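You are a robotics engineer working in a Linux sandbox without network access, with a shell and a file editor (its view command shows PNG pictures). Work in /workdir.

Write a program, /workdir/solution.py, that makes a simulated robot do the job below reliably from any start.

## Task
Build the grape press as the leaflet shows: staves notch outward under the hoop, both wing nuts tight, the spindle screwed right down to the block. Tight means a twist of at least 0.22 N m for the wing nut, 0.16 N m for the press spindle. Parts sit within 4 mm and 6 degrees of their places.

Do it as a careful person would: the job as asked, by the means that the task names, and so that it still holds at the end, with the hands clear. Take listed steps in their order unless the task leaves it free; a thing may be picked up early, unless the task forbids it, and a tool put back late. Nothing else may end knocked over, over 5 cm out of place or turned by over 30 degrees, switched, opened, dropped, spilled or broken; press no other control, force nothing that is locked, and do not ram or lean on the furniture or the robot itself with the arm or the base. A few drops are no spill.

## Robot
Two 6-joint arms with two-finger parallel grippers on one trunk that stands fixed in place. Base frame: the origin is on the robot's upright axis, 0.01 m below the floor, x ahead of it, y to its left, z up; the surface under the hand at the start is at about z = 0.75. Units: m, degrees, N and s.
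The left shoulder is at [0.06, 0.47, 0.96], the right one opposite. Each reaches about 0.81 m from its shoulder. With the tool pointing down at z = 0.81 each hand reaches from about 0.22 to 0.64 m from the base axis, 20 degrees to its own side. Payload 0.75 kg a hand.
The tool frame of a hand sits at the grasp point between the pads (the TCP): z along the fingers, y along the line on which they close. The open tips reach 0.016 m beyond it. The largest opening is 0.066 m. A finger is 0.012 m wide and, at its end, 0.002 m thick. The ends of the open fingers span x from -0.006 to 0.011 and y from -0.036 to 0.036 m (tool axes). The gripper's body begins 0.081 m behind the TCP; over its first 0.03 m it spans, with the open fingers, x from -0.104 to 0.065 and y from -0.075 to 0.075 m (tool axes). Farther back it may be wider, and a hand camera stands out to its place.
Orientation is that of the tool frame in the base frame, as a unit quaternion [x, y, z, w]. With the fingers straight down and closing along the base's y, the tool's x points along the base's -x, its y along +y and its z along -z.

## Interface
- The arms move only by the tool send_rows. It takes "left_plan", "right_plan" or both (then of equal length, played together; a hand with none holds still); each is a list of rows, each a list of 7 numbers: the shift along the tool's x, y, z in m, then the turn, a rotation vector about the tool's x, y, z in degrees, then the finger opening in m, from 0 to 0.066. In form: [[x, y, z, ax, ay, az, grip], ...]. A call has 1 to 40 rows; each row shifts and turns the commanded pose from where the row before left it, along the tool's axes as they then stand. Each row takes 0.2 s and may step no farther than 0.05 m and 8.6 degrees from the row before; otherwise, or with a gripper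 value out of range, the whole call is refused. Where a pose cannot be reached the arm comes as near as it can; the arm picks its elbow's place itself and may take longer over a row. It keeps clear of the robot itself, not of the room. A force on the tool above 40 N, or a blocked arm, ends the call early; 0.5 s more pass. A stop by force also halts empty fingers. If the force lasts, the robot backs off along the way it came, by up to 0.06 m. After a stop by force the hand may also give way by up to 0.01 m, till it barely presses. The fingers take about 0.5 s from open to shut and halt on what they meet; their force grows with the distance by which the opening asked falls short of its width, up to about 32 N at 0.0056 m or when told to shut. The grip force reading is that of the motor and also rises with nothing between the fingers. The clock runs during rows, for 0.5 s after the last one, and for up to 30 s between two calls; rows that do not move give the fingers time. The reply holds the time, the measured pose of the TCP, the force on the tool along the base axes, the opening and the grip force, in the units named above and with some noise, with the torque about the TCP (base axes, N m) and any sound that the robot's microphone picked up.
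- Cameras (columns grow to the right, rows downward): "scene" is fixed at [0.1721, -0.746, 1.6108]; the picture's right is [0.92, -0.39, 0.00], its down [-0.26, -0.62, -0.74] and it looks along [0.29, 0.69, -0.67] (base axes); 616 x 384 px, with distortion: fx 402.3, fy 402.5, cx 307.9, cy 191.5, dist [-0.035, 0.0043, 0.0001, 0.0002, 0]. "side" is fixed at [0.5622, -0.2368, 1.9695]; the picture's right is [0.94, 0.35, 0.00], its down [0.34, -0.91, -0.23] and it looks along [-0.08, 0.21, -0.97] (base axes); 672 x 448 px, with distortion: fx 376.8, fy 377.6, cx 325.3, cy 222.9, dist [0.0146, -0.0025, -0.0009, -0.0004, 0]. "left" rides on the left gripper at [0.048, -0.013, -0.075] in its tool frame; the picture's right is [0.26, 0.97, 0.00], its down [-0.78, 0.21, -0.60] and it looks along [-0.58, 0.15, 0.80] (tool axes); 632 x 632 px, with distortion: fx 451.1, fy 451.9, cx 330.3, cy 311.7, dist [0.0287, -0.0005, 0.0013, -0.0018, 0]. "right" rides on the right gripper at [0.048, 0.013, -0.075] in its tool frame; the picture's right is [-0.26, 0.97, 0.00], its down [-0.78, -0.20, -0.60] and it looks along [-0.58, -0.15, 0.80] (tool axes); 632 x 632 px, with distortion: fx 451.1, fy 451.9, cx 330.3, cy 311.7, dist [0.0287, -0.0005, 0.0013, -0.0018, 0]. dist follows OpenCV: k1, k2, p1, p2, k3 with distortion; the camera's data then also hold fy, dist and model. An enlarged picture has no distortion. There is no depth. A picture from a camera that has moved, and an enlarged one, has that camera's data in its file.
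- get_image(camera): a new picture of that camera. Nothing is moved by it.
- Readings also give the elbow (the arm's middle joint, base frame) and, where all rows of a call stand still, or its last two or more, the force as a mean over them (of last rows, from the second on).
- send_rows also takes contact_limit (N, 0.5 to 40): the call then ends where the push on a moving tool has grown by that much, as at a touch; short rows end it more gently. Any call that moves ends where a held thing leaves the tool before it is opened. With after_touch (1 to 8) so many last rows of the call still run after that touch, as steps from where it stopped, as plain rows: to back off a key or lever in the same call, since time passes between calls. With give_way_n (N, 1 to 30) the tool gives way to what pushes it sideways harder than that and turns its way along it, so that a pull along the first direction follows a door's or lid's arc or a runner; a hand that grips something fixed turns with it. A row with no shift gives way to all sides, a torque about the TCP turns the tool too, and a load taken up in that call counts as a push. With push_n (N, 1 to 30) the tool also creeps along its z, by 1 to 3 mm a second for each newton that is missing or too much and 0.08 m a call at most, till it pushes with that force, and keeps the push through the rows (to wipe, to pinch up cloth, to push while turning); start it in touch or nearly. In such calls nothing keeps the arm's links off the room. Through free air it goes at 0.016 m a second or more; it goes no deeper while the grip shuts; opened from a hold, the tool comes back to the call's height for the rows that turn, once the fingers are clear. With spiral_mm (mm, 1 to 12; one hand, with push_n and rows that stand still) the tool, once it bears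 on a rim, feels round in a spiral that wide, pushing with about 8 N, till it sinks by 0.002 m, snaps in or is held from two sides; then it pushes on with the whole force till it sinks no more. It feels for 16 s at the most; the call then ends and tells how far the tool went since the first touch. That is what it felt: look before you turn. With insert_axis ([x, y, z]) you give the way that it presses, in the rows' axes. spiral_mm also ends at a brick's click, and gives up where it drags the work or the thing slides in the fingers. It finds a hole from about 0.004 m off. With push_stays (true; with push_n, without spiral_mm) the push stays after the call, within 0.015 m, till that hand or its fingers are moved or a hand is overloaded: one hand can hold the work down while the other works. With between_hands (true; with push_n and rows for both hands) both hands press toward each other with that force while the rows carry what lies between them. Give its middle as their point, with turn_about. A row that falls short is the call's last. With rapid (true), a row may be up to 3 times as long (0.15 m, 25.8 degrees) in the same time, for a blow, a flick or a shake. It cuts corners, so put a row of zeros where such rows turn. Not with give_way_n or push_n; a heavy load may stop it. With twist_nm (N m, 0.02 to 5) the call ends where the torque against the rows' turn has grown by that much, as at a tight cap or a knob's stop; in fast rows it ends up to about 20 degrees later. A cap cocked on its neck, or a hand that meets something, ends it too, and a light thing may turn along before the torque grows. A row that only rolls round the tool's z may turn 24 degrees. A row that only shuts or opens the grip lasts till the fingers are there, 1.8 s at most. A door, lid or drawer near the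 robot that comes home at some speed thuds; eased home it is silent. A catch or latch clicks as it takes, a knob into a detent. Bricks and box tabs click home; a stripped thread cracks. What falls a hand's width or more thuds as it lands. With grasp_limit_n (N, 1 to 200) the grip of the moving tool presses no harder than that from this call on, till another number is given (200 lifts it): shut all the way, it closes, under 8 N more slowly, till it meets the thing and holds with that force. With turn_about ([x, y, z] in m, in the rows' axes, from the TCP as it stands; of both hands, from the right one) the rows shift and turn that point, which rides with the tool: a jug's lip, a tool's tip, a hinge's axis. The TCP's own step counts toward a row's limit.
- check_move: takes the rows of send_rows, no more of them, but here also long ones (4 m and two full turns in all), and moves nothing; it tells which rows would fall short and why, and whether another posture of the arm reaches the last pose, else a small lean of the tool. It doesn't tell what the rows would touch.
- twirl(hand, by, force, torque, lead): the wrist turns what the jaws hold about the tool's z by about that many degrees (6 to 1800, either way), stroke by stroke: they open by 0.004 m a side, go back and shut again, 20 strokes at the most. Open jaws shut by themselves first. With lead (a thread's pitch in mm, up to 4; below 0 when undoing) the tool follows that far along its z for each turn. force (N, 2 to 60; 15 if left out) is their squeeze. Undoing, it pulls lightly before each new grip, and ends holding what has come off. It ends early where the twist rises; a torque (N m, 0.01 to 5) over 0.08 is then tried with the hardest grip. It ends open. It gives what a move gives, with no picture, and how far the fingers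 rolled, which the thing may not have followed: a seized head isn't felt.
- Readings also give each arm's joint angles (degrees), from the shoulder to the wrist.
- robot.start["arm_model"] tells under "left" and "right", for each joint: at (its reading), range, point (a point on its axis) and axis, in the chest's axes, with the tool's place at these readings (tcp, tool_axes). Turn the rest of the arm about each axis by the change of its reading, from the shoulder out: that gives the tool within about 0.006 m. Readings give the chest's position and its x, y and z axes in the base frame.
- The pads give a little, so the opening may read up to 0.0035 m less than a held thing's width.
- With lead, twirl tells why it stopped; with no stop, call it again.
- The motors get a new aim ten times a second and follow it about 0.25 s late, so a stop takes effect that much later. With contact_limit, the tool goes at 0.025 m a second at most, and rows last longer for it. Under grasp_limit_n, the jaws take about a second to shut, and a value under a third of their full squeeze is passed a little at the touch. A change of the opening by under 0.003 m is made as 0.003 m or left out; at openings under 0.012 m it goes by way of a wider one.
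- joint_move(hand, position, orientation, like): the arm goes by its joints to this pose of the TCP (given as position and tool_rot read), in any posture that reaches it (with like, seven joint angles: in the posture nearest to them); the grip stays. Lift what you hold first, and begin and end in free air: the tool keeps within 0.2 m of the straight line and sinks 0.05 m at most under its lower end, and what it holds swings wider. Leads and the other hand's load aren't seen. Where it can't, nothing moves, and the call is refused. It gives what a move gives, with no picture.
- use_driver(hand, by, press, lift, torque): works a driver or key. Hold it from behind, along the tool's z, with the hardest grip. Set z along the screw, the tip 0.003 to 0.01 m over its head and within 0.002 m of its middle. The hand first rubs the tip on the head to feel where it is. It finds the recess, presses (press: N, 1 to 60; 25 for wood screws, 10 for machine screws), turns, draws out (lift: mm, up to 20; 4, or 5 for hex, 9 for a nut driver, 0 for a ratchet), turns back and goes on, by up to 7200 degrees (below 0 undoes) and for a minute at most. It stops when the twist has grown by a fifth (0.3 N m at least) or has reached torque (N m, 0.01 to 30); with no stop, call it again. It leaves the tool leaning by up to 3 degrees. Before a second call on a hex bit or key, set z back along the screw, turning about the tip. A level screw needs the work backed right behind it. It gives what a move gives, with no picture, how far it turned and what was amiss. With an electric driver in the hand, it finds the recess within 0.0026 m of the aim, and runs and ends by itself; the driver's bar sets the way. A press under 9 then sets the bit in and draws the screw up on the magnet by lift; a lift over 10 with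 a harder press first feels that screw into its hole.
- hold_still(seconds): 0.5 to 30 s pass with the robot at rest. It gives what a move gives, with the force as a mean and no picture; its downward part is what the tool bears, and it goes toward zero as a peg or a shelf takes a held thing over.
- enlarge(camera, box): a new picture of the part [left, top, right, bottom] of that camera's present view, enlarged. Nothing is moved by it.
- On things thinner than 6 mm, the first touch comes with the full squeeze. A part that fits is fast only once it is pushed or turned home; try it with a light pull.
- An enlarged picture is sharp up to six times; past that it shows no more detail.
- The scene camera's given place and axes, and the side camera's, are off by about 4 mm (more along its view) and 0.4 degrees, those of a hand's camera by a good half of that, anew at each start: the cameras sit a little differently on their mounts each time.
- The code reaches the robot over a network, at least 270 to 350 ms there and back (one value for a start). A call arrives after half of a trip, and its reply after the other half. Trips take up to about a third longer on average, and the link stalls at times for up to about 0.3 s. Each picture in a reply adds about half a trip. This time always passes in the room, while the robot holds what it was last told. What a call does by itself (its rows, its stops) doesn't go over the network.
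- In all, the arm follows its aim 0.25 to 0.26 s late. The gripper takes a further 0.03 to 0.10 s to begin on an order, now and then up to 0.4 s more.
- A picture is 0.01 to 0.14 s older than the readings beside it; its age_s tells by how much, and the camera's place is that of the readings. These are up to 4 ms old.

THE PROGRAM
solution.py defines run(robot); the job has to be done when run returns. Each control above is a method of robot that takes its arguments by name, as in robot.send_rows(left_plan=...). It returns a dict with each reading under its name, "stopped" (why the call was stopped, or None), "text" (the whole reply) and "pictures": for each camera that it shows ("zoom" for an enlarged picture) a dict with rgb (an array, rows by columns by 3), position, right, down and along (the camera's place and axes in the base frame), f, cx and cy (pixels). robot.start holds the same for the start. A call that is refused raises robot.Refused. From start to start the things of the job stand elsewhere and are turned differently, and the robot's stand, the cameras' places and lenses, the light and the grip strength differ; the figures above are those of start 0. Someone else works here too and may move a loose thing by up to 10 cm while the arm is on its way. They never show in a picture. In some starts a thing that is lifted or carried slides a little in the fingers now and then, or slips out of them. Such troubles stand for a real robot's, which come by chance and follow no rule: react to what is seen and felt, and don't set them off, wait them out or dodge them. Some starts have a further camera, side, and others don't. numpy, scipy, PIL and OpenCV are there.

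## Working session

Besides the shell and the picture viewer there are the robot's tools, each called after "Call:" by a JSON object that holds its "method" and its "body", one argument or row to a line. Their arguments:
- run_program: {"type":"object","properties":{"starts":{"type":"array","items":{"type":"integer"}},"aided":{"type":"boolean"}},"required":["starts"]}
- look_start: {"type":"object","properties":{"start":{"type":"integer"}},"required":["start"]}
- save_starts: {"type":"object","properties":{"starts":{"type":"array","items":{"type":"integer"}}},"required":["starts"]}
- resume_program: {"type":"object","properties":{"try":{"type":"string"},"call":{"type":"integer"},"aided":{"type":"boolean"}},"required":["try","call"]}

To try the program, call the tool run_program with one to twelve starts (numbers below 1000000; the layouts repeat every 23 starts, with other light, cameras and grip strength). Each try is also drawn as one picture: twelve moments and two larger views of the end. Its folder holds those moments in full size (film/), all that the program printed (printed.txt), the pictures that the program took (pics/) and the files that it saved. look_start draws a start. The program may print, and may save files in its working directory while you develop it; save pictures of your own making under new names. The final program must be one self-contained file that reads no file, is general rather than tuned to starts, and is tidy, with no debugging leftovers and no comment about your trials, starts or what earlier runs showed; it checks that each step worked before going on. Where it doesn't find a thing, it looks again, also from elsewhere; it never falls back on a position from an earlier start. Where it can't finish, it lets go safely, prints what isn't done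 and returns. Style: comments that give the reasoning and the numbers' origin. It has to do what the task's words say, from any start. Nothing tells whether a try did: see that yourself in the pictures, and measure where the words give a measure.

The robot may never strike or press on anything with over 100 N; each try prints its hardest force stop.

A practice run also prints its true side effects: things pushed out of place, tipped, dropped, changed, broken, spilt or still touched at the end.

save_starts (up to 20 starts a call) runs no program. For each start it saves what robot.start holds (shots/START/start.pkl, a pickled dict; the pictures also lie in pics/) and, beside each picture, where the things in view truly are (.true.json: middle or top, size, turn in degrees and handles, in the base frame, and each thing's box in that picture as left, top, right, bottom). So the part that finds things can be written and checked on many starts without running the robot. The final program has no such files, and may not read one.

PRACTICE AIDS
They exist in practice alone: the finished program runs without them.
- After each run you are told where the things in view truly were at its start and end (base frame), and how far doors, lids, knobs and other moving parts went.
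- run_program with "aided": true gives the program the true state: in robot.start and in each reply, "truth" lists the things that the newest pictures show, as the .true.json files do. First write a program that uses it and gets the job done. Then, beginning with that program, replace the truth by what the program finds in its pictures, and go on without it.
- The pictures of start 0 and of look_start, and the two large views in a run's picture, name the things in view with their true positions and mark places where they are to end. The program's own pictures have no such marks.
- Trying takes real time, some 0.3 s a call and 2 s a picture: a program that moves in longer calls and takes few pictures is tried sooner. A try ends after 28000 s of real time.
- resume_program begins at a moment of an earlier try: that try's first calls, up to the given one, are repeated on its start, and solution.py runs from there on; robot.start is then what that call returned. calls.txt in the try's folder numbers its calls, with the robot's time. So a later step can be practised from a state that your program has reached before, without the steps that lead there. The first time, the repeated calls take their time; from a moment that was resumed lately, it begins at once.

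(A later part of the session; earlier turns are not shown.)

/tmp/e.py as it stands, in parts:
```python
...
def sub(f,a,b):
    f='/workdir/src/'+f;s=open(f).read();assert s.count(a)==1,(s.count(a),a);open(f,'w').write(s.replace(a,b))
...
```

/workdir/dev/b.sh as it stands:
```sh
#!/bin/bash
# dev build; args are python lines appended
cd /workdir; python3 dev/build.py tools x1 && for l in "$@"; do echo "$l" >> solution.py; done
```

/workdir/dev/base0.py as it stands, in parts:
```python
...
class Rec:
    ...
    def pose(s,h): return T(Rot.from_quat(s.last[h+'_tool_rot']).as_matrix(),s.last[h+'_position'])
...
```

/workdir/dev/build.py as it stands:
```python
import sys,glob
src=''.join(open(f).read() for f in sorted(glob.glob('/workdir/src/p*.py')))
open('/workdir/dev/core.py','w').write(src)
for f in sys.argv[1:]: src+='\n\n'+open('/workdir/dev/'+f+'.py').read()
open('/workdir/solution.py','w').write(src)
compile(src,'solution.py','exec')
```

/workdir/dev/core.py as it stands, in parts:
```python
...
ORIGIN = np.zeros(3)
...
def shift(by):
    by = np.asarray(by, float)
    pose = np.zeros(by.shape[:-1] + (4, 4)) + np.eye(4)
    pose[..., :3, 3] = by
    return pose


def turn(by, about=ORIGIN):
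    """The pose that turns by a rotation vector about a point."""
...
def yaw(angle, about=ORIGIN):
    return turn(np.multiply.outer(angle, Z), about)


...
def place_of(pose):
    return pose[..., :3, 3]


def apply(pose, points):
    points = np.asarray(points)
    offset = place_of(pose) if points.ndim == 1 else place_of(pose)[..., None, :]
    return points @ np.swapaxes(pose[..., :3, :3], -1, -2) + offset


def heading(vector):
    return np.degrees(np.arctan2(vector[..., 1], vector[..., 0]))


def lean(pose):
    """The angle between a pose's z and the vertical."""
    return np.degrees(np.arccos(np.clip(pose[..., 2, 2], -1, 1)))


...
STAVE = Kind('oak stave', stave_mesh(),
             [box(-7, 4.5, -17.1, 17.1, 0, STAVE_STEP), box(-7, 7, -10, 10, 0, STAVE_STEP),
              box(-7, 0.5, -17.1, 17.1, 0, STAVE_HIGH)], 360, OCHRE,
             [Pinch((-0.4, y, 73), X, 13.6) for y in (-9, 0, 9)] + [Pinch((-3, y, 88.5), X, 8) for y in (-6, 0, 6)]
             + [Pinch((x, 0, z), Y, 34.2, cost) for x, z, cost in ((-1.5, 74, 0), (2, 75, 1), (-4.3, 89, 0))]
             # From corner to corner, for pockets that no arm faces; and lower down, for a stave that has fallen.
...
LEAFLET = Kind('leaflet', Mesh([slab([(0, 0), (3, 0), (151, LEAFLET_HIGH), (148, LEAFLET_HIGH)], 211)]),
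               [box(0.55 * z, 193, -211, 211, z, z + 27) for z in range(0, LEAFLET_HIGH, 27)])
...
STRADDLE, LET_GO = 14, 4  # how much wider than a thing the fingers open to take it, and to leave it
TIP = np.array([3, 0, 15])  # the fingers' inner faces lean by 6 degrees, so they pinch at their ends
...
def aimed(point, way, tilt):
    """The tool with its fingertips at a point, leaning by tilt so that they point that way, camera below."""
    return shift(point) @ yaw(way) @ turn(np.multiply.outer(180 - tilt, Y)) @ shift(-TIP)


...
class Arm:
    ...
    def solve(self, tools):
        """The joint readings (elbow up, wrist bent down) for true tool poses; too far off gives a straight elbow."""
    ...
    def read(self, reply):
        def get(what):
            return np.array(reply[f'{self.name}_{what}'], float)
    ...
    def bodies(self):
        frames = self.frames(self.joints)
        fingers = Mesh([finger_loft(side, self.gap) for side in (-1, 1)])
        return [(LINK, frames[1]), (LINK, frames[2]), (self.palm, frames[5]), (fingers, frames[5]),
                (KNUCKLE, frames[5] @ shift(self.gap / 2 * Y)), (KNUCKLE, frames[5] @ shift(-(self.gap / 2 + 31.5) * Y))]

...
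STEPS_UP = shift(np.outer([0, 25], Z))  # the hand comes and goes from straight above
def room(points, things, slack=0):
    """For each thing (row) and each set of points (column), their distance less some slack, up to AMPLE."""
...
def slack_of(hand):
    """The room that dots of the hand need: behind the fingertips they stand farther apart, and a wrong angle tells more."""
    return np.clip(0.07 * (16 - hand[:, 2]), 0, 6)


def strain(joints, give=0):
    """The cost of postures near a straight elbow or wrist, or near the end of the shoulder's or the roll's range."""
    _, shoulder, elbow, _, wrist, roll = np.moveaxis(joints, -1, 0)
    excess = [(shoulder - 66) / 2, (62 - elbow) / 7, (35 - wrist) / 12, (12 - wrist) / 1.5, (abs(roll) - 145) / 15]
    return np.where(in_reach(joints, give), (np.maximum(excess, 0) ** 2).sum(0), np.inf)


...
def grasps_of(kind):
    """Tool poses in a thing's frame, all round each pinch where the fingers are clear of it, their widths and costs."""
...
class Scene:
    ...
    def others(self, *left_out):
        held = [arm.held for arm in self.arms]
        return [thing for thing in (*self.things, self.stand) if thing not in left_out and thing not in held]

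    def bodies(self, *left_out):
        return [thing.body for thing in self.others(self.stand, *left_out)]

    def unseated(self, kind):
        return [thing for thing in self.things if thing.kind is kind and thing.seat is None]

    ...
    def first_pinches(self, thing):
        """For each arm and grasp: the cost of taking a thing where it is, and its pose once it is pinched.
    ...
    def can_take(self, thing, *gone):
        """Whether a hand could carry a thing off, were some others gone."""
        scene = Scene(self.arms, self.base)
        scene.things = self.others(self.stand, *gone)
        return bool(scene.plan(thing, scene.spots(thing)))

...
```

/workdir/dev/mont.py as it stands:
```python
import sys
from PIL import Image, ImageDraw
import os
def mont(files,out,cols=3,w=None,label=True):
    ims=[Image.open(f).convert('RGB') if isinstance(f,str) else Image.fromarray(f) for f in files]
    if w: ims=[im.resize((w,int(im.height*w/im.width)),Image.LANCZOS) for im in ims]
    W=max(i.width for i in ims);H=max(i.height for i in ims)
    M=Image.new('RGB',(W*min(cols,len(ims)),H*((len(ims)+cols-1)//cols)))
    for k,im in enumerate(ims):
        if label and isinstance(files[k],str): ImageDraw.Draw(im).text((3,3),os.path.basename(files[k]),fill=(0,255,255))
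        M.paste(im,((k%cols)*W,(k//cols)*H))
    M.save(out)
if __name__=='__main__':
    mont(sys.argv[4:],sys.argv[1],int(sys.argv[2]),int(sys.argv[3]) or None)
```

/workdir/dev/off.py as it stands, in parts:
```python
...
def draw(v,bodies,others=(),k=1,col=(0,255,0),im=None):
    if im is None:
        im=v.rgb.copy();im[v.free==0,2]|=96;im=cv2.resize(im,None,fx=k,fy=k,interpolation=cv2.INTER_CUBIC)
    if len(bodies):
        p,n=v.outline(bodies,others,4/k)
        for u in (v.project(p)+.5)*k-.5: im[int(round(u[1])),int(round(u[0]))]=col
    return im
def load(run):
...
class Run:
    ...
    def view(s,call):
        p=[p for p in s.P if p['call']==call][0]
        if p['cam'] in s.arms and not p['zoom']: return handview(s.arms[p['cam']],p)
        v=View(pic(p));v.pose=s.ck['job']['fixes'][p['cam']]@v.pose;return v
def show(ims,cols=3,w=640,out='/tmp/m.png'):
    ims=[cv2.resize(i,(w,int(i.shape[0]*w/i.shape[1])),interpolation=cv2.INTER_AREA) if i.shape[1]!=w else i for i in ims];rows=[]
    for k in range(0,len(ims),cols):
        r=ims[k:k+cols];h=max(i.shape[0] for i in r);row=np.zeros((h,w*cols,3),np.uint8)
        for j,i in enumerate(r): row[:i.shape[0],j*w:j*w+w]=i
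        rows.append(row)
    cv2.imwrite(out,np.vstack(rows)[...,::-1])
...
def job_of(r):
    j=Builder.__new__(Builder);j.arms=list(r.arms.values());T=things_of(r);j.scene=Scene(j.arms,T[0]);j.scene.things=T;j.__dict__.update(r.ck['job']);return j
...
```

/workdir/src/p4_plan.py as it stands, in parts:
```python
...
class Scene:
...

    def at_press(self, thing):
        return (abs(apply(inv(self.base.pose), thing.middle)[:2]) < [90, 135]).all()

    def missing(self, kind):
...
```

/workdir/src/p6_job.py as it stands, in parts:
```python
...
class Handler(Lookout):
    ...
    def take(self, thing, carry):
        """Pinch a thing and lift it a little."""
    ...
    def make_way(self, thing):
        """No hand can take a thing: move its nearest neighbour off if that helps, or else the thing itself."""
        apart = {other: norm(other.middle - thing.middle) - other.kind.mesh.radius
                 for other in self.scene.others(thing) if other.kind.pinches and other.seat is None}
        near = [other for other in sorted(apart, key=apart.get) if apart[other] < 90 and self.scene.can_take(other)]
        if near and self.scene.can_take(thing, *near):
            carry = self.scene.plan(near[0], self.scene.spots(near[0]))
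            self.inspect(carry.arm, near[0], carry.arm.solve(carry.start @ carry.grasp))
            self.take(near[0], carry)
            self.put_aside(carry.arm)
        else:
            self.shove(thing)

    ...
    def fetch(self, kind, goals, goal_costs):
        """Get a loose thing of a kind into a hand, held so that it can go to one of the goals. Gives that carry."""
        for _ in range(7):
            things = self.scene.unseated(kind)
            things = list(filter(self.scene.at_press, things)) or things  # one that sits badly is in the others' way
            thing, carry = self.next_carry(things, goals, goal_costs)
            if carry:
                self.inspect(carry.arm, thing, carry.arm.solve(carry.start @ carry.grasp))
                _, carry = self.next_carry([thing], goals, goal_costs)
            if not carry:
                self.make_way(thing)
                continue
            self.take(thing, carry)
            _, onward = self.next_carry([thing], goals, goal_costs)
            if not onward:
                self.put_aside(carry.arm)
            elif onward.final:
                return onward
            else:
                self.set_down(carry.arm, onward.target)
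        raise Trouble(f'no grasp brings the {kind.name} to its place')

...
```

```bash
cd /workdir; cat src/p5_find.py; grep -n -B3 -A8 "LOST" runs/045_start39/trace.txt | cut -c1-200 | head -40
```

```text
# ---------------------------------------------------------------------------------------------
# Finding the press, calibrating the arms on it, and finding the parts
# ---------------------------------------------------------------------------------------------

SEEN, FAINT, PLAIN = 0.33, 0.42, 0.58  # supports: of a thing where it is expected, and of one found anew
LOPSIDED = 0.05  # by about this much, a true fit's support is less in its weakest direction
# Pictures of these places, with y counted from the press, cover what the arms can reach of the table.
PATCHES = [(x, side * y, 0) for side in (-1, 1) for x, y in ((300, 160), (500, 210), (700, 210),
                                                             (700, 450), (500, 450), (300, 450))]


def level(pose, height):
    return shift([*place_of(pose)[:2], height]) @ yaw(heading(pose[:3, 0]))


class Lookout:
    """Builds the scene from pictures and keeps it up to date."""

    def __init__(self, robot):
        self.robot = robot
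        self.arms = [Arm(robot, name) for name in ('left', 'right')]
        self.fixed = [name for name in ('side', 'scene') if name in robot.start['pictures']]
        self.fixes = {name: np.eye(4) for name in self.fixed}  # from a fixed camera's given pose to its true one
        self.scene = None

    def go(self, arm, tool, opening=None):
        """Take an arm to a tool pose, with the other one out of the way."""
        self.park(*(other for other in self.arms if other is not arm))
        self.drive(arm, tool, opening)

    def drive(self, arm, tool, opening=None):
        for _ in range(4):  # near a straight elbow, the joints' friction alone can stop a call
            if arm.travel(self.scene.route(arm, tool), opening):
                return
        raise Trouble(f'the {arm.name} arm keeps being stopped ({arm.stopped})')

    def park(self, *arms):
        for arm in arms:
            if abs(arm.joints - PARKED).max() > 8:
                self.drive(arm, arm.frames(PARKED)[5])
                arm.jump(PARKED)

    def fixed_view(self, camera, picture):
        view = View(picture)
        view.pose = self.fixes[camera] @ view.pose
        view.blockers += self.arms[0].bodies() + self.arms[1].bodies()
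        return view

    def picture(self, camera):
        return self.fixed_view(camera, self.robot.get_image(camera=camera)['pictures'][camera])

    def enlarged(self, cameras, points, width):
        """Fixed cameras' pictures of patches so wide round those of some points that they have in view."""
        views = []
        for camera, point in itertools.product(cameras, points):
            whole = self.fixed_view(camera, self.robot.start['pictures'][camera])
            centre = whole.project(point)
            if (abs(centre - whole.size / 2) < whole.size / 2).all():
                share = np.clip(width * whole.f / norm(point - place_of(whole.pose)) / whole.size.min(), 1 / 6, 1)
                half = share * whole.size / 2
                centre = np.clip(centre, half, whole.size - half)
                reply = self.robot.enlarge(camera=camera, box=np.int32(np.r_[centre - half, centre + half]).tolist())
                views.append(self.fixed_view(camera, reply['pictures']['zoom']))
        return views

    def find_base(self):
        """Find the press base with the fixed cameras. Failing that, a hand's camera tells them where to look."""
        for arm in self.arms:
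            arm.travel(sweep([arm.joints, PARKED], arm))
            arm.jump(PARKED)
        # It stands before the robot, on a table at about 0.75 m, spout towards it.
        guesses = shift([(540, y, 745) for y in (0, -200, 200, -400, 400)])
        self.scene = Scene(self.arms, Thing(BASE, guesses[0]))
        hand_views = (self.survey([point], 0, ()) for point in place_of(guesses))
        for views in itertools.chain([list(map(self.picture, self.fixed))], hand_views):
            pose, _ = likeliest(views, BASE, guesses, [200, 110, 0, 0, 0, 25], [200, 200, 8, 1, 1, 25], tries=6)
            self.park(*self.arms)
            pose, fit = likeliest(self.enlarged(self.fixed, [apply(pose, 80 * Z)], 420), BASE, [level(pose, 745)],
                                  [60, 60, 0, 0, 0, 8], [60, 60, 8, 0.2, 0.2, 8], tries=6)
            if fit.support > FAINT:
                break
        else:
            raise Trouble('not found: press base')
        self.scene = Scene(self.arms, Thing(BASE, level(pose, np.clip(pose[2, 3], 720, 770))))
        self.middle = self.scene.base.pose @ shift(80 * Z)
        for camera in self.fixed:
            fit = locate(self.enlarged([camera], [place_of(self.middle)], 330), [self.scene.base.body], self.middle,
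                         [20, 20, 0, 0, 0, 3], [15, 15, 15, 0.6, 0.6, 2])
            self.fixes[camera] = inv(fit.move)

    def calibrate(self, arm):
        """Look at the press base from postures as unlike each other as can be had high above the table."""
        base = self.scene.base
        point = apply(base.pose, TRAY_TOP * Z)
        nearest = max(270, norm(point - arm.shoulder) - 480)
        ways = heading(point - arm.shoulder) + np.arange(-50, 51, 25)
        away, way, tilt, roll = grid(nearest + np.array([0, 80, 160]), ways, [15, 25, 40, 55], [0, -70, 70, 150])
        tools = gazing(arm, point, away, way, tilt)
        sight = point - place_of(tools @ arm.mount)
        tools = turn(sight * (roll / away)[:, None], point) @ tools
        joints = arm.solve(tools)
        dots = apply(inv(base.pose) @ tools, arm.hand(WIDE_OPEN))
        # 50 mm over the studs and short of the leaflet: the uncalibrated hand may be 25 mm off.
        joints = joints[(strain(joints) < 1) & (dots[..., 2].min(1) > STUD_TOP + 50) & (dots[..., 0].max(1) < 90)]
        chosen = [joints[abs(joints[:, [3, 5]]).sum(1).argmin()]]
        while len(chosen) < 9:
            unlike = norm((joints[:, None] - chosen) * [3, 2, 1.5, 1, 1.5, 0.6], axis=2).min(1)
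            chosen.append(joints[unlike.argmax()])
        views = []
        while chosen:
            joints = chosen.pop(abs(np.array(chosen) - arm.joints).max(1).argmin())
            self.go(arm, arm.frames(joints)[5], WIDE_OPEN if len(chosen) % 2 else 50)
            views.append(arm.look())
            span = np.array([0, 0, 25, 10, 10, 9]) * (1 if len(arm.sightings) < 4 else 0.4)
            fit = locate(views[-1:], [base.body], views[-1].pose, span, [30, 30, 30, 9, 9, 9], tries=5)
            fit = refine(views[-1:], [base.body], self.middle, [50] * 6, move=fit.move, reaches=(2,))
            if fit.support > 0.45:
                arm.sight(views[-1], fit, self.middle)
                arm.calibrate()
        if len(arm.sightings) < 5 or np.median(arm.calibrate()) > 4:
            raise Trouble(f'the {arm.name} arm could not be calibrated on the press base')
        return views

    def overlook(self, arm, point, aside):
        """A hand's picture of the table round a point, from above all that stands on it and so far to the left."""
        way = heading(point - arm.shoulder)
        away, ways, tilt = grid([400, 460, 520, 600], way + np.arange(-160, 161, 20), np.arange(-50, 51, 5))
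        tools = gazing(arm, point, away, ways, tilt)
        joints, wanted = arm.solve(tools), point + apply(yaw(way), [-200, aside, 400])
        cost = strain(joints) + (norm(place_of(tools @ arm.mount) - wanted, axis=1) / 80) ** 2
        cost += abs(joints - arm.joints).max(1) / 60
        low = apply(tools, arm.hand(WIDE_OPEN))[..., 2].min(1) < self.scene.table + LEAFLET_HIGH + AMPLE
        self.go(arm, tools[np.where(low, np.inf, cost).argmin()], WIDE_OPEN)
        return arm.look()

    def survey(self, points, aside, cameras):
        """Pictures of points on the table from fixed cameras and from the nearer hand."""
        self.park(*self.arms)
        return self.enlarged(cameras, points, 380) + [
            self.overlook(self.arms[int(point[1] < 0)], point, aside * (-1) ** k) for k, point in enumerate(points)]

    def set_true(self, views):
        """Correct the poses of cameras on the things that are known already."""
        for view in views:
            fit = refine([view], self.scene.bodies(), self.middle, [2, 2, 2, 0.3, 0.3, 0.3], reaches=(6, 4, 3))
            if fit.support > FAINT and fit.count > 60:
                view.pose = inv(fit.move) @ view.pose

    def find_leaflet(self, views):
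        base = self.scene.base
        guesses = base.pose @ shift([(x, y, 0) for x in (150, 230) for y in range(-160, 161, 80)])  # behind the press
        pose, fit = likeliest(views, LEAFLET, guesses, [40, 40, 0, 0, 0, 10], [50, 50, 1, 0.1, 0.1, 10], [base.body], 2)
        if fit.support > SEEN:
            self.scene.things.append(Thing(LEAFLET, pose))

    def find(self, kind, rests, views, centres, needed, relief=None):
        """Add the missing things of a kind to the scene, as far as the views give them the support needed.

        relief: what a fallen thing may lie on. Its tint is no help then: lit from above, a stave's is the table's.
        """
        scene, bare = self.scene, (centres[:, None] + apply(yaw(np.arange(0, 360, 20)), 50 * X)).reshape(-1, 3)
        while missing := scene.missing(kind):
            # The rack stays in, since staves are seen against it.
            known = [thing.body for thing in scene.things if (kind, thing.kind) != (STAVE, RACK)]
            for view in views:
                if relief:
                    view.rule_out_edges(scene.bodies())
                else:
                    view.rule_out_faces(known, kind.tint, bare)
            seen = [recognise(clearest(views, kind, pose, scene.bodies()), kind, pose, 7, scene.bodies(), 20 if relief else 1)
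                    for pose in itertools.islice(hunches(views, kind, rests, centres, relief), 10 + 2 * missing)]
            for pose, fit in sorted(seen, key=lambda pair: -pair[1].support - pair[1].weakest):
                # Only the best of a round may be faint: the rest is clearer once that is accounted for.
                support = fit.weakest + LOPSIDED if relief else fit.support
                clear = fit.count > 60 and support > (needed if scene.missing(kind) == missing else PLAIN)
                gaps = room(apply(pose, np.vstack([kind.dots, kind.mesh.middle]))[:, None], scene.things).min(0)
                if scene.missing(kind) and clear and gaps.min() > -5 and gaps[-1] > 2:
                    scene.things.append(Thing(kind, pose))
            if scene.missing(kind) == missing:
                break

    def vanished(self, views, *left_out):
        """The loose things that the views should show, but don't."""
        for thing in self.scene.others(*left_out):
            if thing.kind.pinches and thing.seat is None:
                others, support = self.scene.bodies(thing), 1
                for view in clearest(views, thing.kind, thing.pose, others)[::-1]:
                    # Far from the press, a camera may misplace it by up to 8 mm.
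                    fit = locate([view], [thing.body], shift(thing.middle), [8, 8, 0, 0, 0, 0], [5, 5, 3, 1, 1, 3], others, 1)
                    if fit.count > 40 and (support := fit.support) > 0.3:
                        break
                if support <= 0.3:
                    yield thing

    def search(self, views, centres, fallen):
        """Search squares of the table for all that the scene lacks; True once nothing is missing.

        fallen: things may also lie on their sides, on other things or propped against them.
        """
        scene = self.scene
        for thing in list(self.vanished(views)):
            scene.things.remove(thing)
            centres = np.vstack([centres, [*thing.middle[:2], scene.table]])
        if scene.missing(LEAFLET):
            self.find_leaflet(views)
        for needed in (PLAIN, FAINT):
            self.set_true(views)
            for kind in STOCK:
                self.find(kind, kind.rests[:2 if kind in (BLOCK, SPINDLE) else 1], views, centres, needed)
        for kind in filter(scene.missing, STOCK if fallen else ()):
            for view, leaflet in itertools.product(views, scene.unseated(LEAFLET)):  # its drawings would mislead
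                view.blot(apply(leaflet.pose, LEAFLET.mesh.corners), 1)
            for rests, needed in (kind.rests, PLAIN), ([*kind.rests, *kind.slants], FAINT):
                self.find(kind, rests, views, centres, needed, Relief(scene.table, scene.bodies()))
        return not any(scene.missing(kind) for kind in (LEAFLET, *STOCK))

    def take_stock(self, fallen=False):
        """Search the whole table, from other sides each time, till everything is found."""
        scene, views = self.scene, []
        origin = np.array([0, scene.base.pose[1, 3], scene.table])
        squares = origin + [(x, y, 0) for x in range(260, 830, SQUARE) for y in range(-585, 600, SQUARE)]
        for aside in (80, -160, 240):
            views += self.survey(origin + PATCHES, aside, () if views else self.fixed)
            if self.search(views, squares, fallen):
                return
            fallen = True
        raise Trouble('not found: ' + ', '.join(kind.name for kind in (LEAFLET, *STOCK) if scene.missing(kind)))

    def find_askew(self, kind, poses, views):
        """Look for a thing at the press that stands as in one of the poses, or leans or is jammed there."""
        scene, spin, found = self.scene, kind.period / 2 if kind in (NUT, SPINDLE) else 10, {}
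        self.set_true(views)
        for view in views:
            view.rule_out_edges(scene.bodies())
        spans = [3, 3, 3, 2, 2, spin], [14, 14, 16, 16, 16, spin], [8, 8, 18, 34, 34, spin]
        for span, guess in itertools.product(spans, poses):
            pose, fit = likeliest(views, kind, [guess], span, span, scene.bodies(), 12)
            thing = Thing(kind, pose)
            known = any(other.kind is kind and norm(other.middle - thing.middle) < 25 for other in scene.things)
            if fit.weakest > FAINT - LOPSIDED and fit.count > 60 and not known:
                found[thing] = merit(fit)
        if found:
            scene.things.append(max(found, key=found.get))

    def find_again(self, thing, seats):
        """Find a lost thing: in a seat that it was on its way to, round about, or anywhere on the table."""
        scene = self.scene
        scene.things.remove(thing)
        near, at_press = np.r_[thing.middle[:2], scene.table], scene.at_press(thing)
        points = near + 100 * at_press * Z + np.outer([0, -40, 40], X)
        views = self.survey(points[:1], 0, self.fixed) + self.survey(points[1:], 200, ())
        if at_press:
            one_a_place = {tuple(place_of(seat).round()): seat for seat in seats}
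            self.find_askew(thing.kind, [*one_a_place.values(), thing.pose], views)
        squares = near + [(x, y, 0) for x in (-SQUARE, 0, SQUARE) for y in (-SQUARE, 0, SQUARE)]
        if scene.missing(thing.kind) and not self.search(views, squares, True):
            self.take_stock(fallen=True)
89-[190 372s]     check_hold sup 0.71 n 199 [ 0.8  0.2  2.6  0.   0.1 -0.7] sd [0.1 0.1 0.2 0.3 0.3 0.3]
90-[190 372s] PUT oak stave [-38.7  38.7  36.    0.  135. ] gap 33.6
91-[191 380s]   ! send_rows heard: thud | stopped in row 27 (left hand): the held thing left the tool; the commanded pose is now the measured one
92:[191 380s] LOST oak stave [-40.5  42.  200.8   2.1 135.3] ['put', 'hover', 'drive', 'travel', 'follow', 'send']
93-[203 409s] likeliest oak stave 5 [552.5 -74.4 768.9] 0.27
94-[203 409s] likeliest oak stave 5 [534.8 -34.6 772. ] 0.16
95-[203 409s] likeliest oak stave 5 [497.8 -16.5 768. ] 0.23
96-[203 409s] likeliest oak stave 5 [458.4 -34.  768.2] 0.25
97-[203 409s] likeliest oak stave 5 [439.9 -70.5 770.5] 0.26
98-[203 409s] likeliest oak stave 5 [ 456.  -112.3  771.9] 0.29
99-[203 409s] likeliest oak stave 5 [ 496.  -126.8  770.4] 0.75
100-[203 409s] likeliest oak stave 5 [ 532.1 -112.3  774.4] 0.28
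--
216-[325 649s]    settle 1.0 0 [ 0.7  0.7  0.4  0.  -0.  -0.1] q [  -5.9   41.6   78.8   30.8   63.7 -102.4]
217-[326 651s]    grip 0 gap 33.9
218-[327 653s]   ! send_rows stopped in row 5 (left hand): the held thing left the tool; the commanded pose is now the measured one
219:[327 653s] LOST oak stave [ 74.6 499.6  48.3   0.9 101.2] ['fetch', 'take', 'travel', 'follow', 'send']
220-[339 679s] searched True MB 611
221-[339 679s] STOCK 12 cpu 257
222-[339 679s]   FOUND oak stave [ 35.9 546.    5.8  90.1 114.1] ([0.487, 0.464, 0.738], -166.0, 90, [0.731, 0.745])
223-[343 706s] inspected oak stave [ 44.5 343.   -0.8   0.1 179.9]
224-[343 706s] TAKE oak stave left 8.0 swivel 0 [-3.  -6.  88.5] tilt 30 cost 8.8 final False at [ 44.5 343.   -0.8   0.1 179.9] ([0.542, 0.274, 0.778], 180.0, 0, [0.731, 0.826])
225-[345 714s]    settle 1.8 1 [ 1.1  0.2  1.4  0.7 -0.8  0.3] q [ 11.7  36.8  78.5  28.6  64.2 -93.8]
226-[346 714s]     check_place sup 0.63 n 170 [ 0.1 -0.4 -0.4 -0.1 -0.2 -0. ] sd [0.1 0.4 0.4 0.3 0.1 0.2]
227-[347 716s]    settle 1.9 1 [ 1.5  0.4  1.1  0.2 -0.4  0. ] q [ 11.4  39.7  79.3  30.4  61.7 -96.8]
--
314-[459 911s]    grip 49.4 gap 49.7
315-[463 913s] LEFT [38.3 38.2 36.4  0.1 44.7]
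316-[463 913s] CKPT oak stave real 1222 cpu 277
317:[473 947s] LOST oak stave [ 35.9 546.    5.8  90.1 114.1] ['fetch', 'inspect']
318-[485 974s] searched True MB 611
319-[485 974s] STOCK 12 cpu 294
320-[485 974s]   FOUND oak stave [ -31.6  627.7    6.5   90.6 -157.8] ([0.425, 0.533, 0.738], -141.0, 90, [0.731, 0.745])
321-[494 1015s] inspected oak stave [ -32.5  626.2    6.4   90.1 -174.1]
322-[494 1015s] TAKE oak stave left 34.2 swivel 0 [-1.5  0.  74. ] tilt 8 cost 11.0 final True at [ -32.5  626.2    6.4   90.1 -174.1] ([0.425, 0.533, 0.738], -141.0, 90, [0.731, 0.745])
323-[496 1026s]    settle 1.5 1 [ 1.1 -0.   1.  -0.1 -0.2 -0.1] q [  -4.3   19.   126.6  -10.9   29.2 -147.7]
324-[497 1026s]     check_place sup 0.70 n 159 [ 0.5  0.1  1.4 -0.   0.   0.2] sd [0.1 0.1 0.2 0.3 0.3 0.1]
325-[498 1028s]    settle 1.7 1 [-1.3  0.  -1.  -0.   0.3 -0.2] q [  -4.2   23.8  126.7  -12.5   24.9 -145.9]
```

```bash
cd /workdir; python3 dev/build.py; ls runs/045_start39/*.pkl | tr '\n' ' '; tail -5 runs/045_start39/trace.txt | cut -c1-200; grep -n -B6 "GAVE UP" runs/045_start39/trace.txt | cut -c1-200 | head -20; cat > dev/t1.py <<'E'
from off import *
r=Run('045_start39',540);j=job_of(r);s=j.scene
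th=[t for t in s.unseated(STAVE)]
for t in th: print(apply(inv(s.base.pose),t.middle),lean(t.pose),apply(inv(s.base.pose)@t.pose,[[0,0,0],[0,0,95]]),(inv(s.base.pose)@t.pose)[:3,:3])
ims=[]
for p in [p for p in r.P if 530<p['call']<=540][-6:]:
    v=r.view(p['call']);ims.append(draw(v,[th[-1].body],s.bodies(th[-1])))
show(ims)
print(s.base.pose,[ (t.kind.name,apply(inv(s.base.pose),place_of(t.pose))) for t in s.things if t.kind is LEAFLET])
E
dev/py t1.py
```

```text
runs/045_start39/ck_1021.pkl runs/045_start39/ck_1197.pkl runs/045_start39/ck_132.pkl runs/045_start39/ck_176.pkl runs/045_start39/ck_241.pkl runs/045_start39/ck_280.pkl runs/045_start39/ck_316.pkl runs/045_start39/ck_404.pkl runs/045_start39/ck_463.pkl runs/045_start39/ck_530.pkl runs/045_start39/ck_540.pkl runs/045_start39/ck_578.pkl runs/045_start39/ck_634.pkl runs/045_start39/ck_678.pkl runs/045_start39/ck_827.pkl runs/045_start39/ck_99.pkl runs/045_start39/first.pkl runs/045_start39/log.pkl runs/045_start39/sv_203.pkl runs/045_start39/sv_339.pkl runs/045_start39/sv_485.pkl [1195 2854s]    grip 66.0 gap 66.1
[1197 2856s]     check_thread sup 0.72 n 92 [ 0.2  0.3 -1.1 -0.  -0.1 -0.3] sd [0.2 0.2 0.1 0.2 0.2 0.4]
[1197 2856s]   thread [  0.4   0.6 147.8   0.   40.3] lag 0
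[1197 2856s] CKPT press spindle real 2837 cpu 364
[1199 2865s] END real 2841 cpu 364
345-[524 1067s]    misfit [ 1.2 -0.2  0.8  0.6]
346-[524 1067s] put True 20
347-[526 1072s]    grip 45.4 gap 45.8
348-[530 1074s] LEFT [-0.9 54.  36.3  0.4 90.3]
349-[530 1074s] CKPT oak stave real 1353 cpu 299
350-[540 1108s] inspected oak stave [ 58.8 -57.6  58.6 123.1 -15.8]
351:[540 1108s] GAVE UP no hand can get at the oak stave
[ 96.27 -72.22  32.36] 123.09266802189147 [[ 58.79 -57.64  58.57]
 [132.97 -86.5    6.7 ]] [[ 0.53 -0.34  0.78]
 [-0.15 -0.94 -0.3 ]
 [ 0.84  0.04 -0.55]]
[[  1.     0.01   0.   496.5 ]
 [ -0.01   1.     0.   -71.61]
 [  0.     0.     1.   734.69]
 [  0.     0.     0.     1.  ]] [('leaflet', array([135.09,  -2.93,  -1.48]))]
```

View /tmp/m.png

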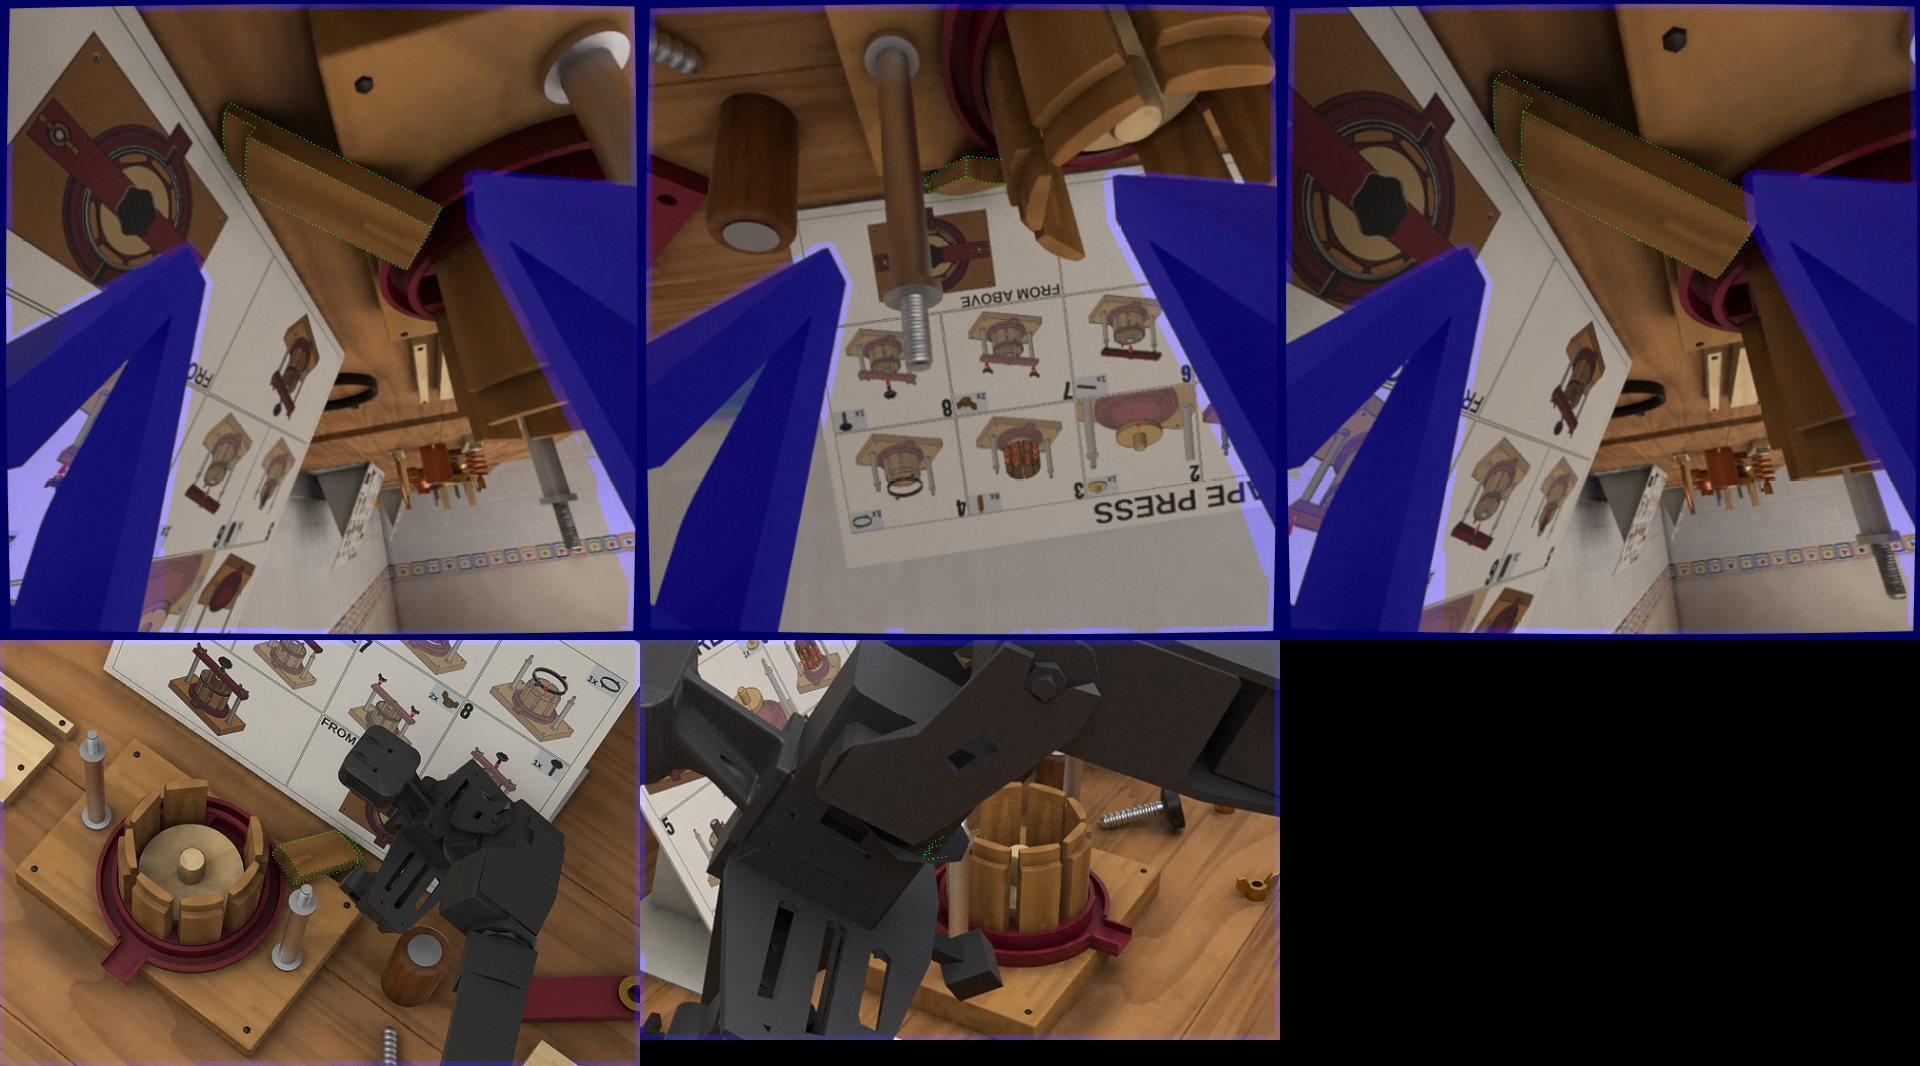

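```bash
cd /workdir; cat > dev/t1.py <<'E'
from off import *
r=Run('045_start39',540);j=job_of(r);s=j.scene
th=s.unseated(STAVE)[-1]
seated=[t for t in s.things if t.kind is STAVE and t.seat is not None]
print('now',s.can_take(th),'without staves',s.can_take(th,*seated))
G,W,D=grasps_of(STAVE)
first,starts=s.first_pinches(th)
print(np.isfinite(first).sum(1))
oth=s.others(th)
for k,g in np.argwhere(np.isfinite(first)):
    arm=s.arms[k];hand=arm.hand(W[g]+STRADDLE);tool=starts[k,g]@G[g]
    gaps=room(apply(STEPS_UP@tool,hand),oth,slack_of(hand)).min(1)
    if gaps.min()>-8: print(arm.name,apply(G[g],TIP),W[g],round(first[k,g],1),'tilt',round(180-lean(tool)),[(o.kind.name,round(x,1)) for o,x in zip(oth,gaps) if x<3])
# brute force
rng=np.random.default_rng(0);arm=s.arms[1]
for line,w in((Y,34.2),(X,13.6)):
  for z in (4,12,25,45,65,85):
    n=6000;fr=shift([-1.5,0,z])@yaw(heading(line)-90+180*rng.integers(0,2,n))@turn(np.c_[rng.uniform(-30,30,n),np.zeros(n),rng.uniform(-30,30,n)])
    if line is X: fr=shift(np.outer(rng.uniform(-14,14,n),Y))@fr
    tools=th.pose@fr@aimed(ORIGIN,0,rng.uniform(-180,180,n))
    ok=(strain(arm.solve(tools))<20)&(tools[:,2,2]<-.1);tools=tools[ok];fr=fr[ok]
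    hand=arm.hand(w+14);P=apply(tools,hand);gap=np.minimum(room(P,oth,slack_of(hand)).min(0),room(P+25*Z,oth,slack_of(hand)).min(0));own=room(P,[th])[0]
    good=(gap>1)&(own>0)&(P[...,2].min(1)>s.table)
    ask=np.degrees(np.arccos(abs(fr[:,:3,1]@line)))
    print(w,z,len(tools),good.sum(),[(round(ask[i]),round(gap[i],1),round(tools[i,2,1],2),round(float(strain(arm.solve(tools[i]))),1)) for i in np.flatnonzero(good)[np.argsort(ask[good])[:4]]])
E
dev/py t1.py
```

```text
now False without staves True
[ 0 99]
right [-1.5  0.  74. ] 34.2 14.7 tilt 27 [('press base', np.float64(2.7)), ('pressing plate', np.float64(-5.5)), ('oak stave', np.float64(-8.0))]
right [ 2.  0. 75.] 34.2 16.7 tilt 27 [('pressing plate', np.float64(-3.1)), ('oak stave', np.float64(-7.7))]
right [-5.98 -1.61 75.95] 36.0 7.1 tilt 17 [('press base', np.float64(-5.6)), ('leaflet', np.float64(1.6)), ('pressing plate', np.float64(-3.2)), ('oak stave', np.float64(-6.9)), ('oak stave', np.float64(-4.1)), ('oak stave', np.float64(-7.6))]
right [-6.18 -1.68 75.73] 36.0 8.6 tilt 16 [('press base', np.float64(-4.9)), ('leaflet', np.float64(1.6)), ('pressing plate', np.float64(2.9)), ('oak stave', np.float64(-4.7)), ('oak stave', np.float64(-0.1)), ('oak stave', np.float64(-8.0))]
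right [-6.37 -1.75 75.5 ] 36.0 10.7 tilt 15 [('press base', np.float64(-4.2)), ('leaflet', np.float64(1.7)), ('oak stave', np.float64(-6.5)), ('oak stave', np.float64(-6.9))]
right [-6.55 -1.81 75.26] 36.0 13.7 tilt 14 [('press base', np.float64(-3.5)), ('leaflet', np.float64(1.5)), ('oak stave', np.float64(-3.7)), ('oak stave', np.float64(-6.3))]
right [-6.72 -1.87 75.02] 36.0 19.2 tilt 13 [('press base', np.float64(-2.9)), ('leaflet', np.float64(1.3)), ('oak stave', np.float64(-2.6)), ('oak stave', np.float64(-7.1))]
right [-6.18 -1.68 75.73] 36.0 9.2 tilt 16 [('press base', np.float64(-1.1)), ('leaflet', np.float64(-2.9)), ('oak stave', np.float64(-2.0))]
right [-5.98 -1.61 75.95] 36.0 7.1 tilt 17 [('press base', np.float64(-1.4)), ('leaflet', np.float64(1.1)), ('oak stave', np.float64(-5.0))]
right [-5.55 -1.46 76.36] 36.0 4.3 tilt 21 [('press base', np.float64(-2.7)), ('leaflet', np.float64(1.4)), ('oak stave', np.float64(-7.7))]
right [-5.33 -1.39 76.55] 36.0 3.3 tilt 23 [('press base', np.float64(-3.5)), ('leaflet', np.float64(1.4)), ('oak stave', np.float64(-7.7))]
right [-5.1  -1.31 76.73] 36.0 2.6 tilt 25 [('press base', np.float64(-4.3)), ('leaflet', np.float64(1.5)), ('oak stave', np.float64(-7.9))]
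right [-4.86 -1.22 76.9 ] 36.0 2.1 tilt 27 [('press base', np.float64(-5.1)), ('leaflet', np.float64(1.6)), ('pressing plate', np.float64(1.1)), ('oak stave', np.float64(-7.3))]
right [-4.36 -1.05 77.21] 36.0 1.5 tilt 31 [('press base', np.float64(-6.9)), ('leaflet', np.float64(1.6)), ('pressing plate', np.float64(-5.6)), ('oak stave', np.float64(-6.7)), ('oak stave', np.float64(2.1))]
right [-1.5  0.  12. ] 34.2 6.7 tilt 20 [('press base', np.float64(-7.4)), ('oak stave', np.float64(-5.3)), ('oak stave', np.float64(-2.3)), ('oak stave', np.float64(-0.3)), ('oak stave', np.float64(-5.1)), ('oak stave', np.float64(-2.8))]
right [-1.5  0.  12. ] 34.2 14.7 tilt 12 [('press base', np.float64(-7.4)), ('oak stave', np.float64(-2.3)), ('oak stave', np.float64(2.4)), ('oak stave', np.float64(0.4))]
right [-1.5 -0.  12. ] 34.2 16.7 tilt 12 [('press base', np.float64(-4.1)), ('oak stave', np.float64(-1.2))]
right [-1.5  0.  12. ] 34.2 1.8 tilt 27 [('press base', np.float64(-7.3)), ('pressing plate', np.float64(-0.7)), ('oak stave', np.float64(-5.4)), ('oak stave', np.float64(-2.8)), ('oak stave', np.float64(-3.8))]
right [-1.5  0.  45. ] 34.2 14.1 tilt 20 [('press base', np.float64(1.9)), ('pressing plate', np.float64(1.5)), ('oak stave', np.float64(-2.4)), ('oak stave', np.float64(-7.4)), ('oak stave', np.float64(-7.7)), ('oak stave', np.float64(-4.9))]
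right [-1.5  0.  45. ] 34.2 15.0 tilt 20 [('press base', np.float64(1.4)), ('oak stave', np.float64(-6.4))]
right [-1.5  0.  45. ] 34.2 5.6 tilt 27 [('press base', np.float64(-1.1)), ('pressing plate', np.float64(-0.3)), ('oak stave', np.float64(-7.6)), ('oak stave', np.float64(-2.6))]
34.2 4 994 17 [(13, np.float64(2.8), np.float64(0.19), 12.8), (14, np.float64(1.5), np.float64(0.17), 8.8), (14, np.float64(5.4), np.float64(0.15), 15.8), (17, np.float64(2.5), np.float64(0.14), 13.2)]
34.2 12 995 26 [(11, np.float64(5.7), np.float64(0.09), 19.6), (18, np.float64(5.2), np.float64(0.25), 10.6), (18, np.float64(3.4), np.float64(0.27), 2.3), (20, np.float64(8.5), np.float64(0.17), 17.1)]
34.2 25 956 31 [(11, np.float64(6.0), np.float64(-0.14), 16.1), (15, np.float64(2.5), np.float64(-0.2), 4.7), (17, np.float64(5.1), np.float64(0.24), 9.8), (19, np.float64(3.7), np.float64(-0.23), 7.1)]
34.2 45 800 0 []
34.2 65 749 4 [(20, np.float64(3.1), np.float64(0.24), 2.1), (20, np.float64(3.6), np.float64(0.2), 4.7), (20, np.float64(1.3), np.float64(0.11), 14.9), (24, np.float64(1.6), np.float64(0.02), 4.9)]
34.2 85 572 1 [(15, np.float64(2.0), np.float64(0.13), 4.3)]
13.6 4 1041 0 []
13.6 12 1099 0 []
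13.6 25 1015 0 []
13.6 45 973 0 []
13.6 65 884 0 []
13.6 85 798 0 []
```

```bash
cd /workdir; cat > /tmp/ed.py <<'E'
exec(open('/tmp/e.py').read())
sub('p4_plan.py','''    def at_press(self, thing):
        return (abs(apply(inv(self.base.pose), thing.middle)[:2]) < [90, 135]).all()
''','''    def at_press(self, thing, margin=5):
        return (abs(apply(inv(self.base.pose), thing.middle)[:2]) - margin < [85, 130]).all()
''')
sub('p6_job.py','''            things = self.scene.unseated(kind)
            things = list(filter(self.scene.at_press, things)) or things  # one that sits badly is in the others' way
''','''            # One that has fallen at the press goes first: it is in the others' way, or they would wall it in.
            things = self.scene.unseated(kind)
            things = [thing for thing in things if self.scene.at_press(thing, 60)] or things
''')
sub('p6_job.py','''        apart = {other: norm(other.middle - thing.middle) - other.kind.mesh.radius
                 for other in self.scene.others(thing) if other.kind.pinches and other.seat is None}
''','''        apart = {other: norm(other.middle - thing.middle) - other.kind.mesh.radius for other in self.scene.others(thing)
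                 if other.kind.pinches and (other.seat is None or other.kind is thing.kind is STAVE)}
''')
sub('p6_job.py','''            self.take(near[0], carry)
''','''            near[0].seat = None
            self.take(near[0], carry)
''')
E
python3 /tmp/ed.py; python3 dev/build.py; cat > dev/t1.py <<'E'
from off import *
r=Run('045_start39',540);j=job_of(r);s=j.scene
thing=s.unseated(STAVE)[-1]
for _ in range(5):
    if s.can_take(thing): print('free');break
    t=time.time()
    apart = {other: norm(other.middle - thing.middle) - other.kind.mesh.radius for other in s.others(thing) if other.kind.pinches and (other.seat is None or other.kind is thing.kind is STAVE)}
    near = [other for other in sorted(apart, key=apart.get) if apart[other] < 90 and s.can_take(other)]
    print([(o.kind.name,round(apart[o])) for o in near],s.can_take(thing,*near),time.time()-t)
    s.things.remove(near[0])
import json
m=[]
for f in glob.glob('/workdir/shots/*/pics/*side.true.json'):
    T=json.load(open(f));T=T if isinstance(T,list) else T.get('things',T)
    b=[t for t in T if t['name']=='press base'][0];c=np.array(b.get('centre'))
    m.append(min(abs(t['centre'][1]-c[1]) for t in T if t['name']=='oak stave'))
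print(np.sort(m)[:10])
E
dev/py t1.py; cat dev/tools.py | head -60
```

```text
[('oak stave', 33), ('oak stave', 59), ('pressing block', 82)] True 6.967967510223389
free
# ---- development layer: logging and overlays ----
import pickle, time, os, sys, traceback
np.set_printoptions(suppress=True,linewidth=200,precision=1)
LOG=[];T0=time.time();STATE={'n':0,'clock':0,'truth':[],'k':0}
class Rec:
    def __init__(s,robot):
        s.r=robot;s.start=robot.start;s.Refused=robot.Refused;LOG.append(('start',{},dict(robot.start),0));STATE['truth']=robot.start.get('truth',[])
    def __getattr__(s,n):
        if n.startswith('_'): raise AttributeError(n)
        def f(**k):
            r=getattr(s.r,n)(**k);STATE['n']+=1;STATE['clock']=r.get('clock',STATE['clock']);STATE['last']=r
            if r.get('truth'): STATE['truth']=r['truth']
            q=dict(r);q['pictures']={c:{a:b for a,b in p.items() if a!='rgb'} for c,p in r['pictures'].items()}
            LOG.append((n,k,q,STATE['n']))
            extra=[l for l in r['text'].split('\n') if not l.startswith(('clock','left_','right_','left joints','right joints','chest','taken','stops so far'))]
            if extra and n not in('get_image','enlarge'): say('  !',n,' | '.join(extra)[:400])
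            return r
        return f
def say(*a):
    with open('trace.txt','a') as f: print(f"[{STATE['n']} {STATE['clock']:.0f}s]",*a,file=f)
def draw(v,bodies,others=(),col=(0,255,0),im=None):
    if im is None: im=v.rgb.copy()
    if len(bodies):
        p,n=v.outline(bodies,others,4)
        for u in v.project(p): im[int(round(u[1])),int(round(u[0]))]=col
    return im
def snap(tag,views,bodies=(),others=()):
    STATE['k']+=1
    for i,v in enumerate(views): cv2.imwrite(f"d{STATE['n']:04d}_{STATE['k']:03d}_{tag}{i}.jpg",draw(v,bodies,others)[...,::-1],[cv2.IMWRITE_JPEG_QUALITY,92,cv2.IMWRITE_JPEG_SAMPLING_FACTOR,cv2.IMWRITE_JPEG_SAMPLING_FACTOR_444])
_locate=locate
def locate(views,bodies,frame,span,doubt,others=(),*a,**k):
    f=_locate(views,bodies,frame,span,doubt,others,*a,**k);tag=sys._getframe(1).f_code.co_name
    if tag not in QUIET:
        say('   ',tag,f'sup {f.support:.2f} n {f.count}',untwist(inv(frame)@f.move@frame),'sd',np.sqrt(np.diag(inv(f.sureness+np.diag(1/np.square(doubt,dtype=float))))))
        snap(tag,views,[(m,f.move@p) for m,p in bodies],others)
    return f
QUIET=set()
KINDS={k.name:k for k in(BASE,PLATE,STAVE,HOOP,BLOCK,BEAM,NUT,SPINDLE)}
def truth_things(job):
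    for t in LOG[0][2]['truth']:
        k=KINDS.get(t['name'])
        if k:
            th=Thing(k,shift([t['centre'][0]*1000,t['centre'][1]*1000,job.scene.table])@yaw(t['yaw']+(90 if k in(HOOP,BEAM) else 0))@k.rests[0]);th.rest=k.rests[0];job.scene.things.append(th)
def save(job,tag):
    T=job.scene.things
    d=dict(things=[{**t.__dict__,'kind':t.kind.name} for t in T],arms=[{**{k:v for k,v in a.__dict__.items() if k not in('robot','palm','palm_dots')},'held':T.index(a.held) if a.held else None} for a in job.arms],
           job={k:v for k,v in job.__dict__.items() if k not in('robot','arms','scene','views')})
    pickle.dump(d,open(f"ck_{STATE['n']}.pkl",'wb'));pickle.dump(LOG,open('log.pkl','wb'));say('CKPT',tag,f'real {time.time()-T0:.0f} cpu {time.process_time():.0f}')
def restore(job,path):
    d=pickle.load(open(path,'rb'));T=[];K={k.name:k for k in globals().values() if isinstance(k,Kind)}
    for t in d['things']:
        th=Thing(K[t['kind']],t['pose']);th.__dict__.update({**t,'kind':K[t['kind']]});T.append(th)
    job.scene=Scene(job.arms,T[0]);job.scene.things=T;job.__dict__.update(d['job'])
    for a,x in zip(job.arms,d['arms']):
        now=a.joints;a.__dict__.update({**x,'held':None if x['held'] is None else T[x['held']]});say('resume diff',now-a.joints);far=abs(now-a.joints).max()>2;a.joints=now
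        if far: a.jump(now+SAG)
    STATE['n']=int(path.split('_')[-1][:-4])
def guarded(f):
    def run(robot):
        try: f(Rec(robot))Traceback (most recent call last):
  File "/workdir/dev/t1.py", line 15, in <module>
    b=[t for t in T if t['name']=='press base'][0];c=np.array(b.get('centre'))
      ~~~~~~~~~~~~~~~~~~~~~~~~~~~~~~~~~~~~~~~~~^^^
IndexError: list index out of range
```

```bash
cd /workdir; cat > dev/t1.py <<'E'
from off import *
m=[]
for f in glob.glob('/workdir/runs/04*/ck_*.pkl'):
    if not 80<int(f.split('_')[-1][:-4])<112: continue
    d=pickle.load(open(f,'rb'));T=d['things'];b=T[0]['pose']
    m.append(min(abs(apply(inv(b),place_of(t['pose']))[1]) for t in T if t['kind']=='oak stave'))
print(np.sort(m))
E
dev/py t1.py; dev/b.sh "HASTY=False" "STOP='iron hoop'"
```

```text
[ 91.83 104.5  106.39 106.65 115.14 117.92 117.96 141.83 141.94 147.99 148.08 155.54 155.99 157.43 157.62 170.25 170.5  171.31 178.23 178.25 188.3  188.57 211.5  212.76 212.87 212.93 213.08 213.16
 213.43]
```

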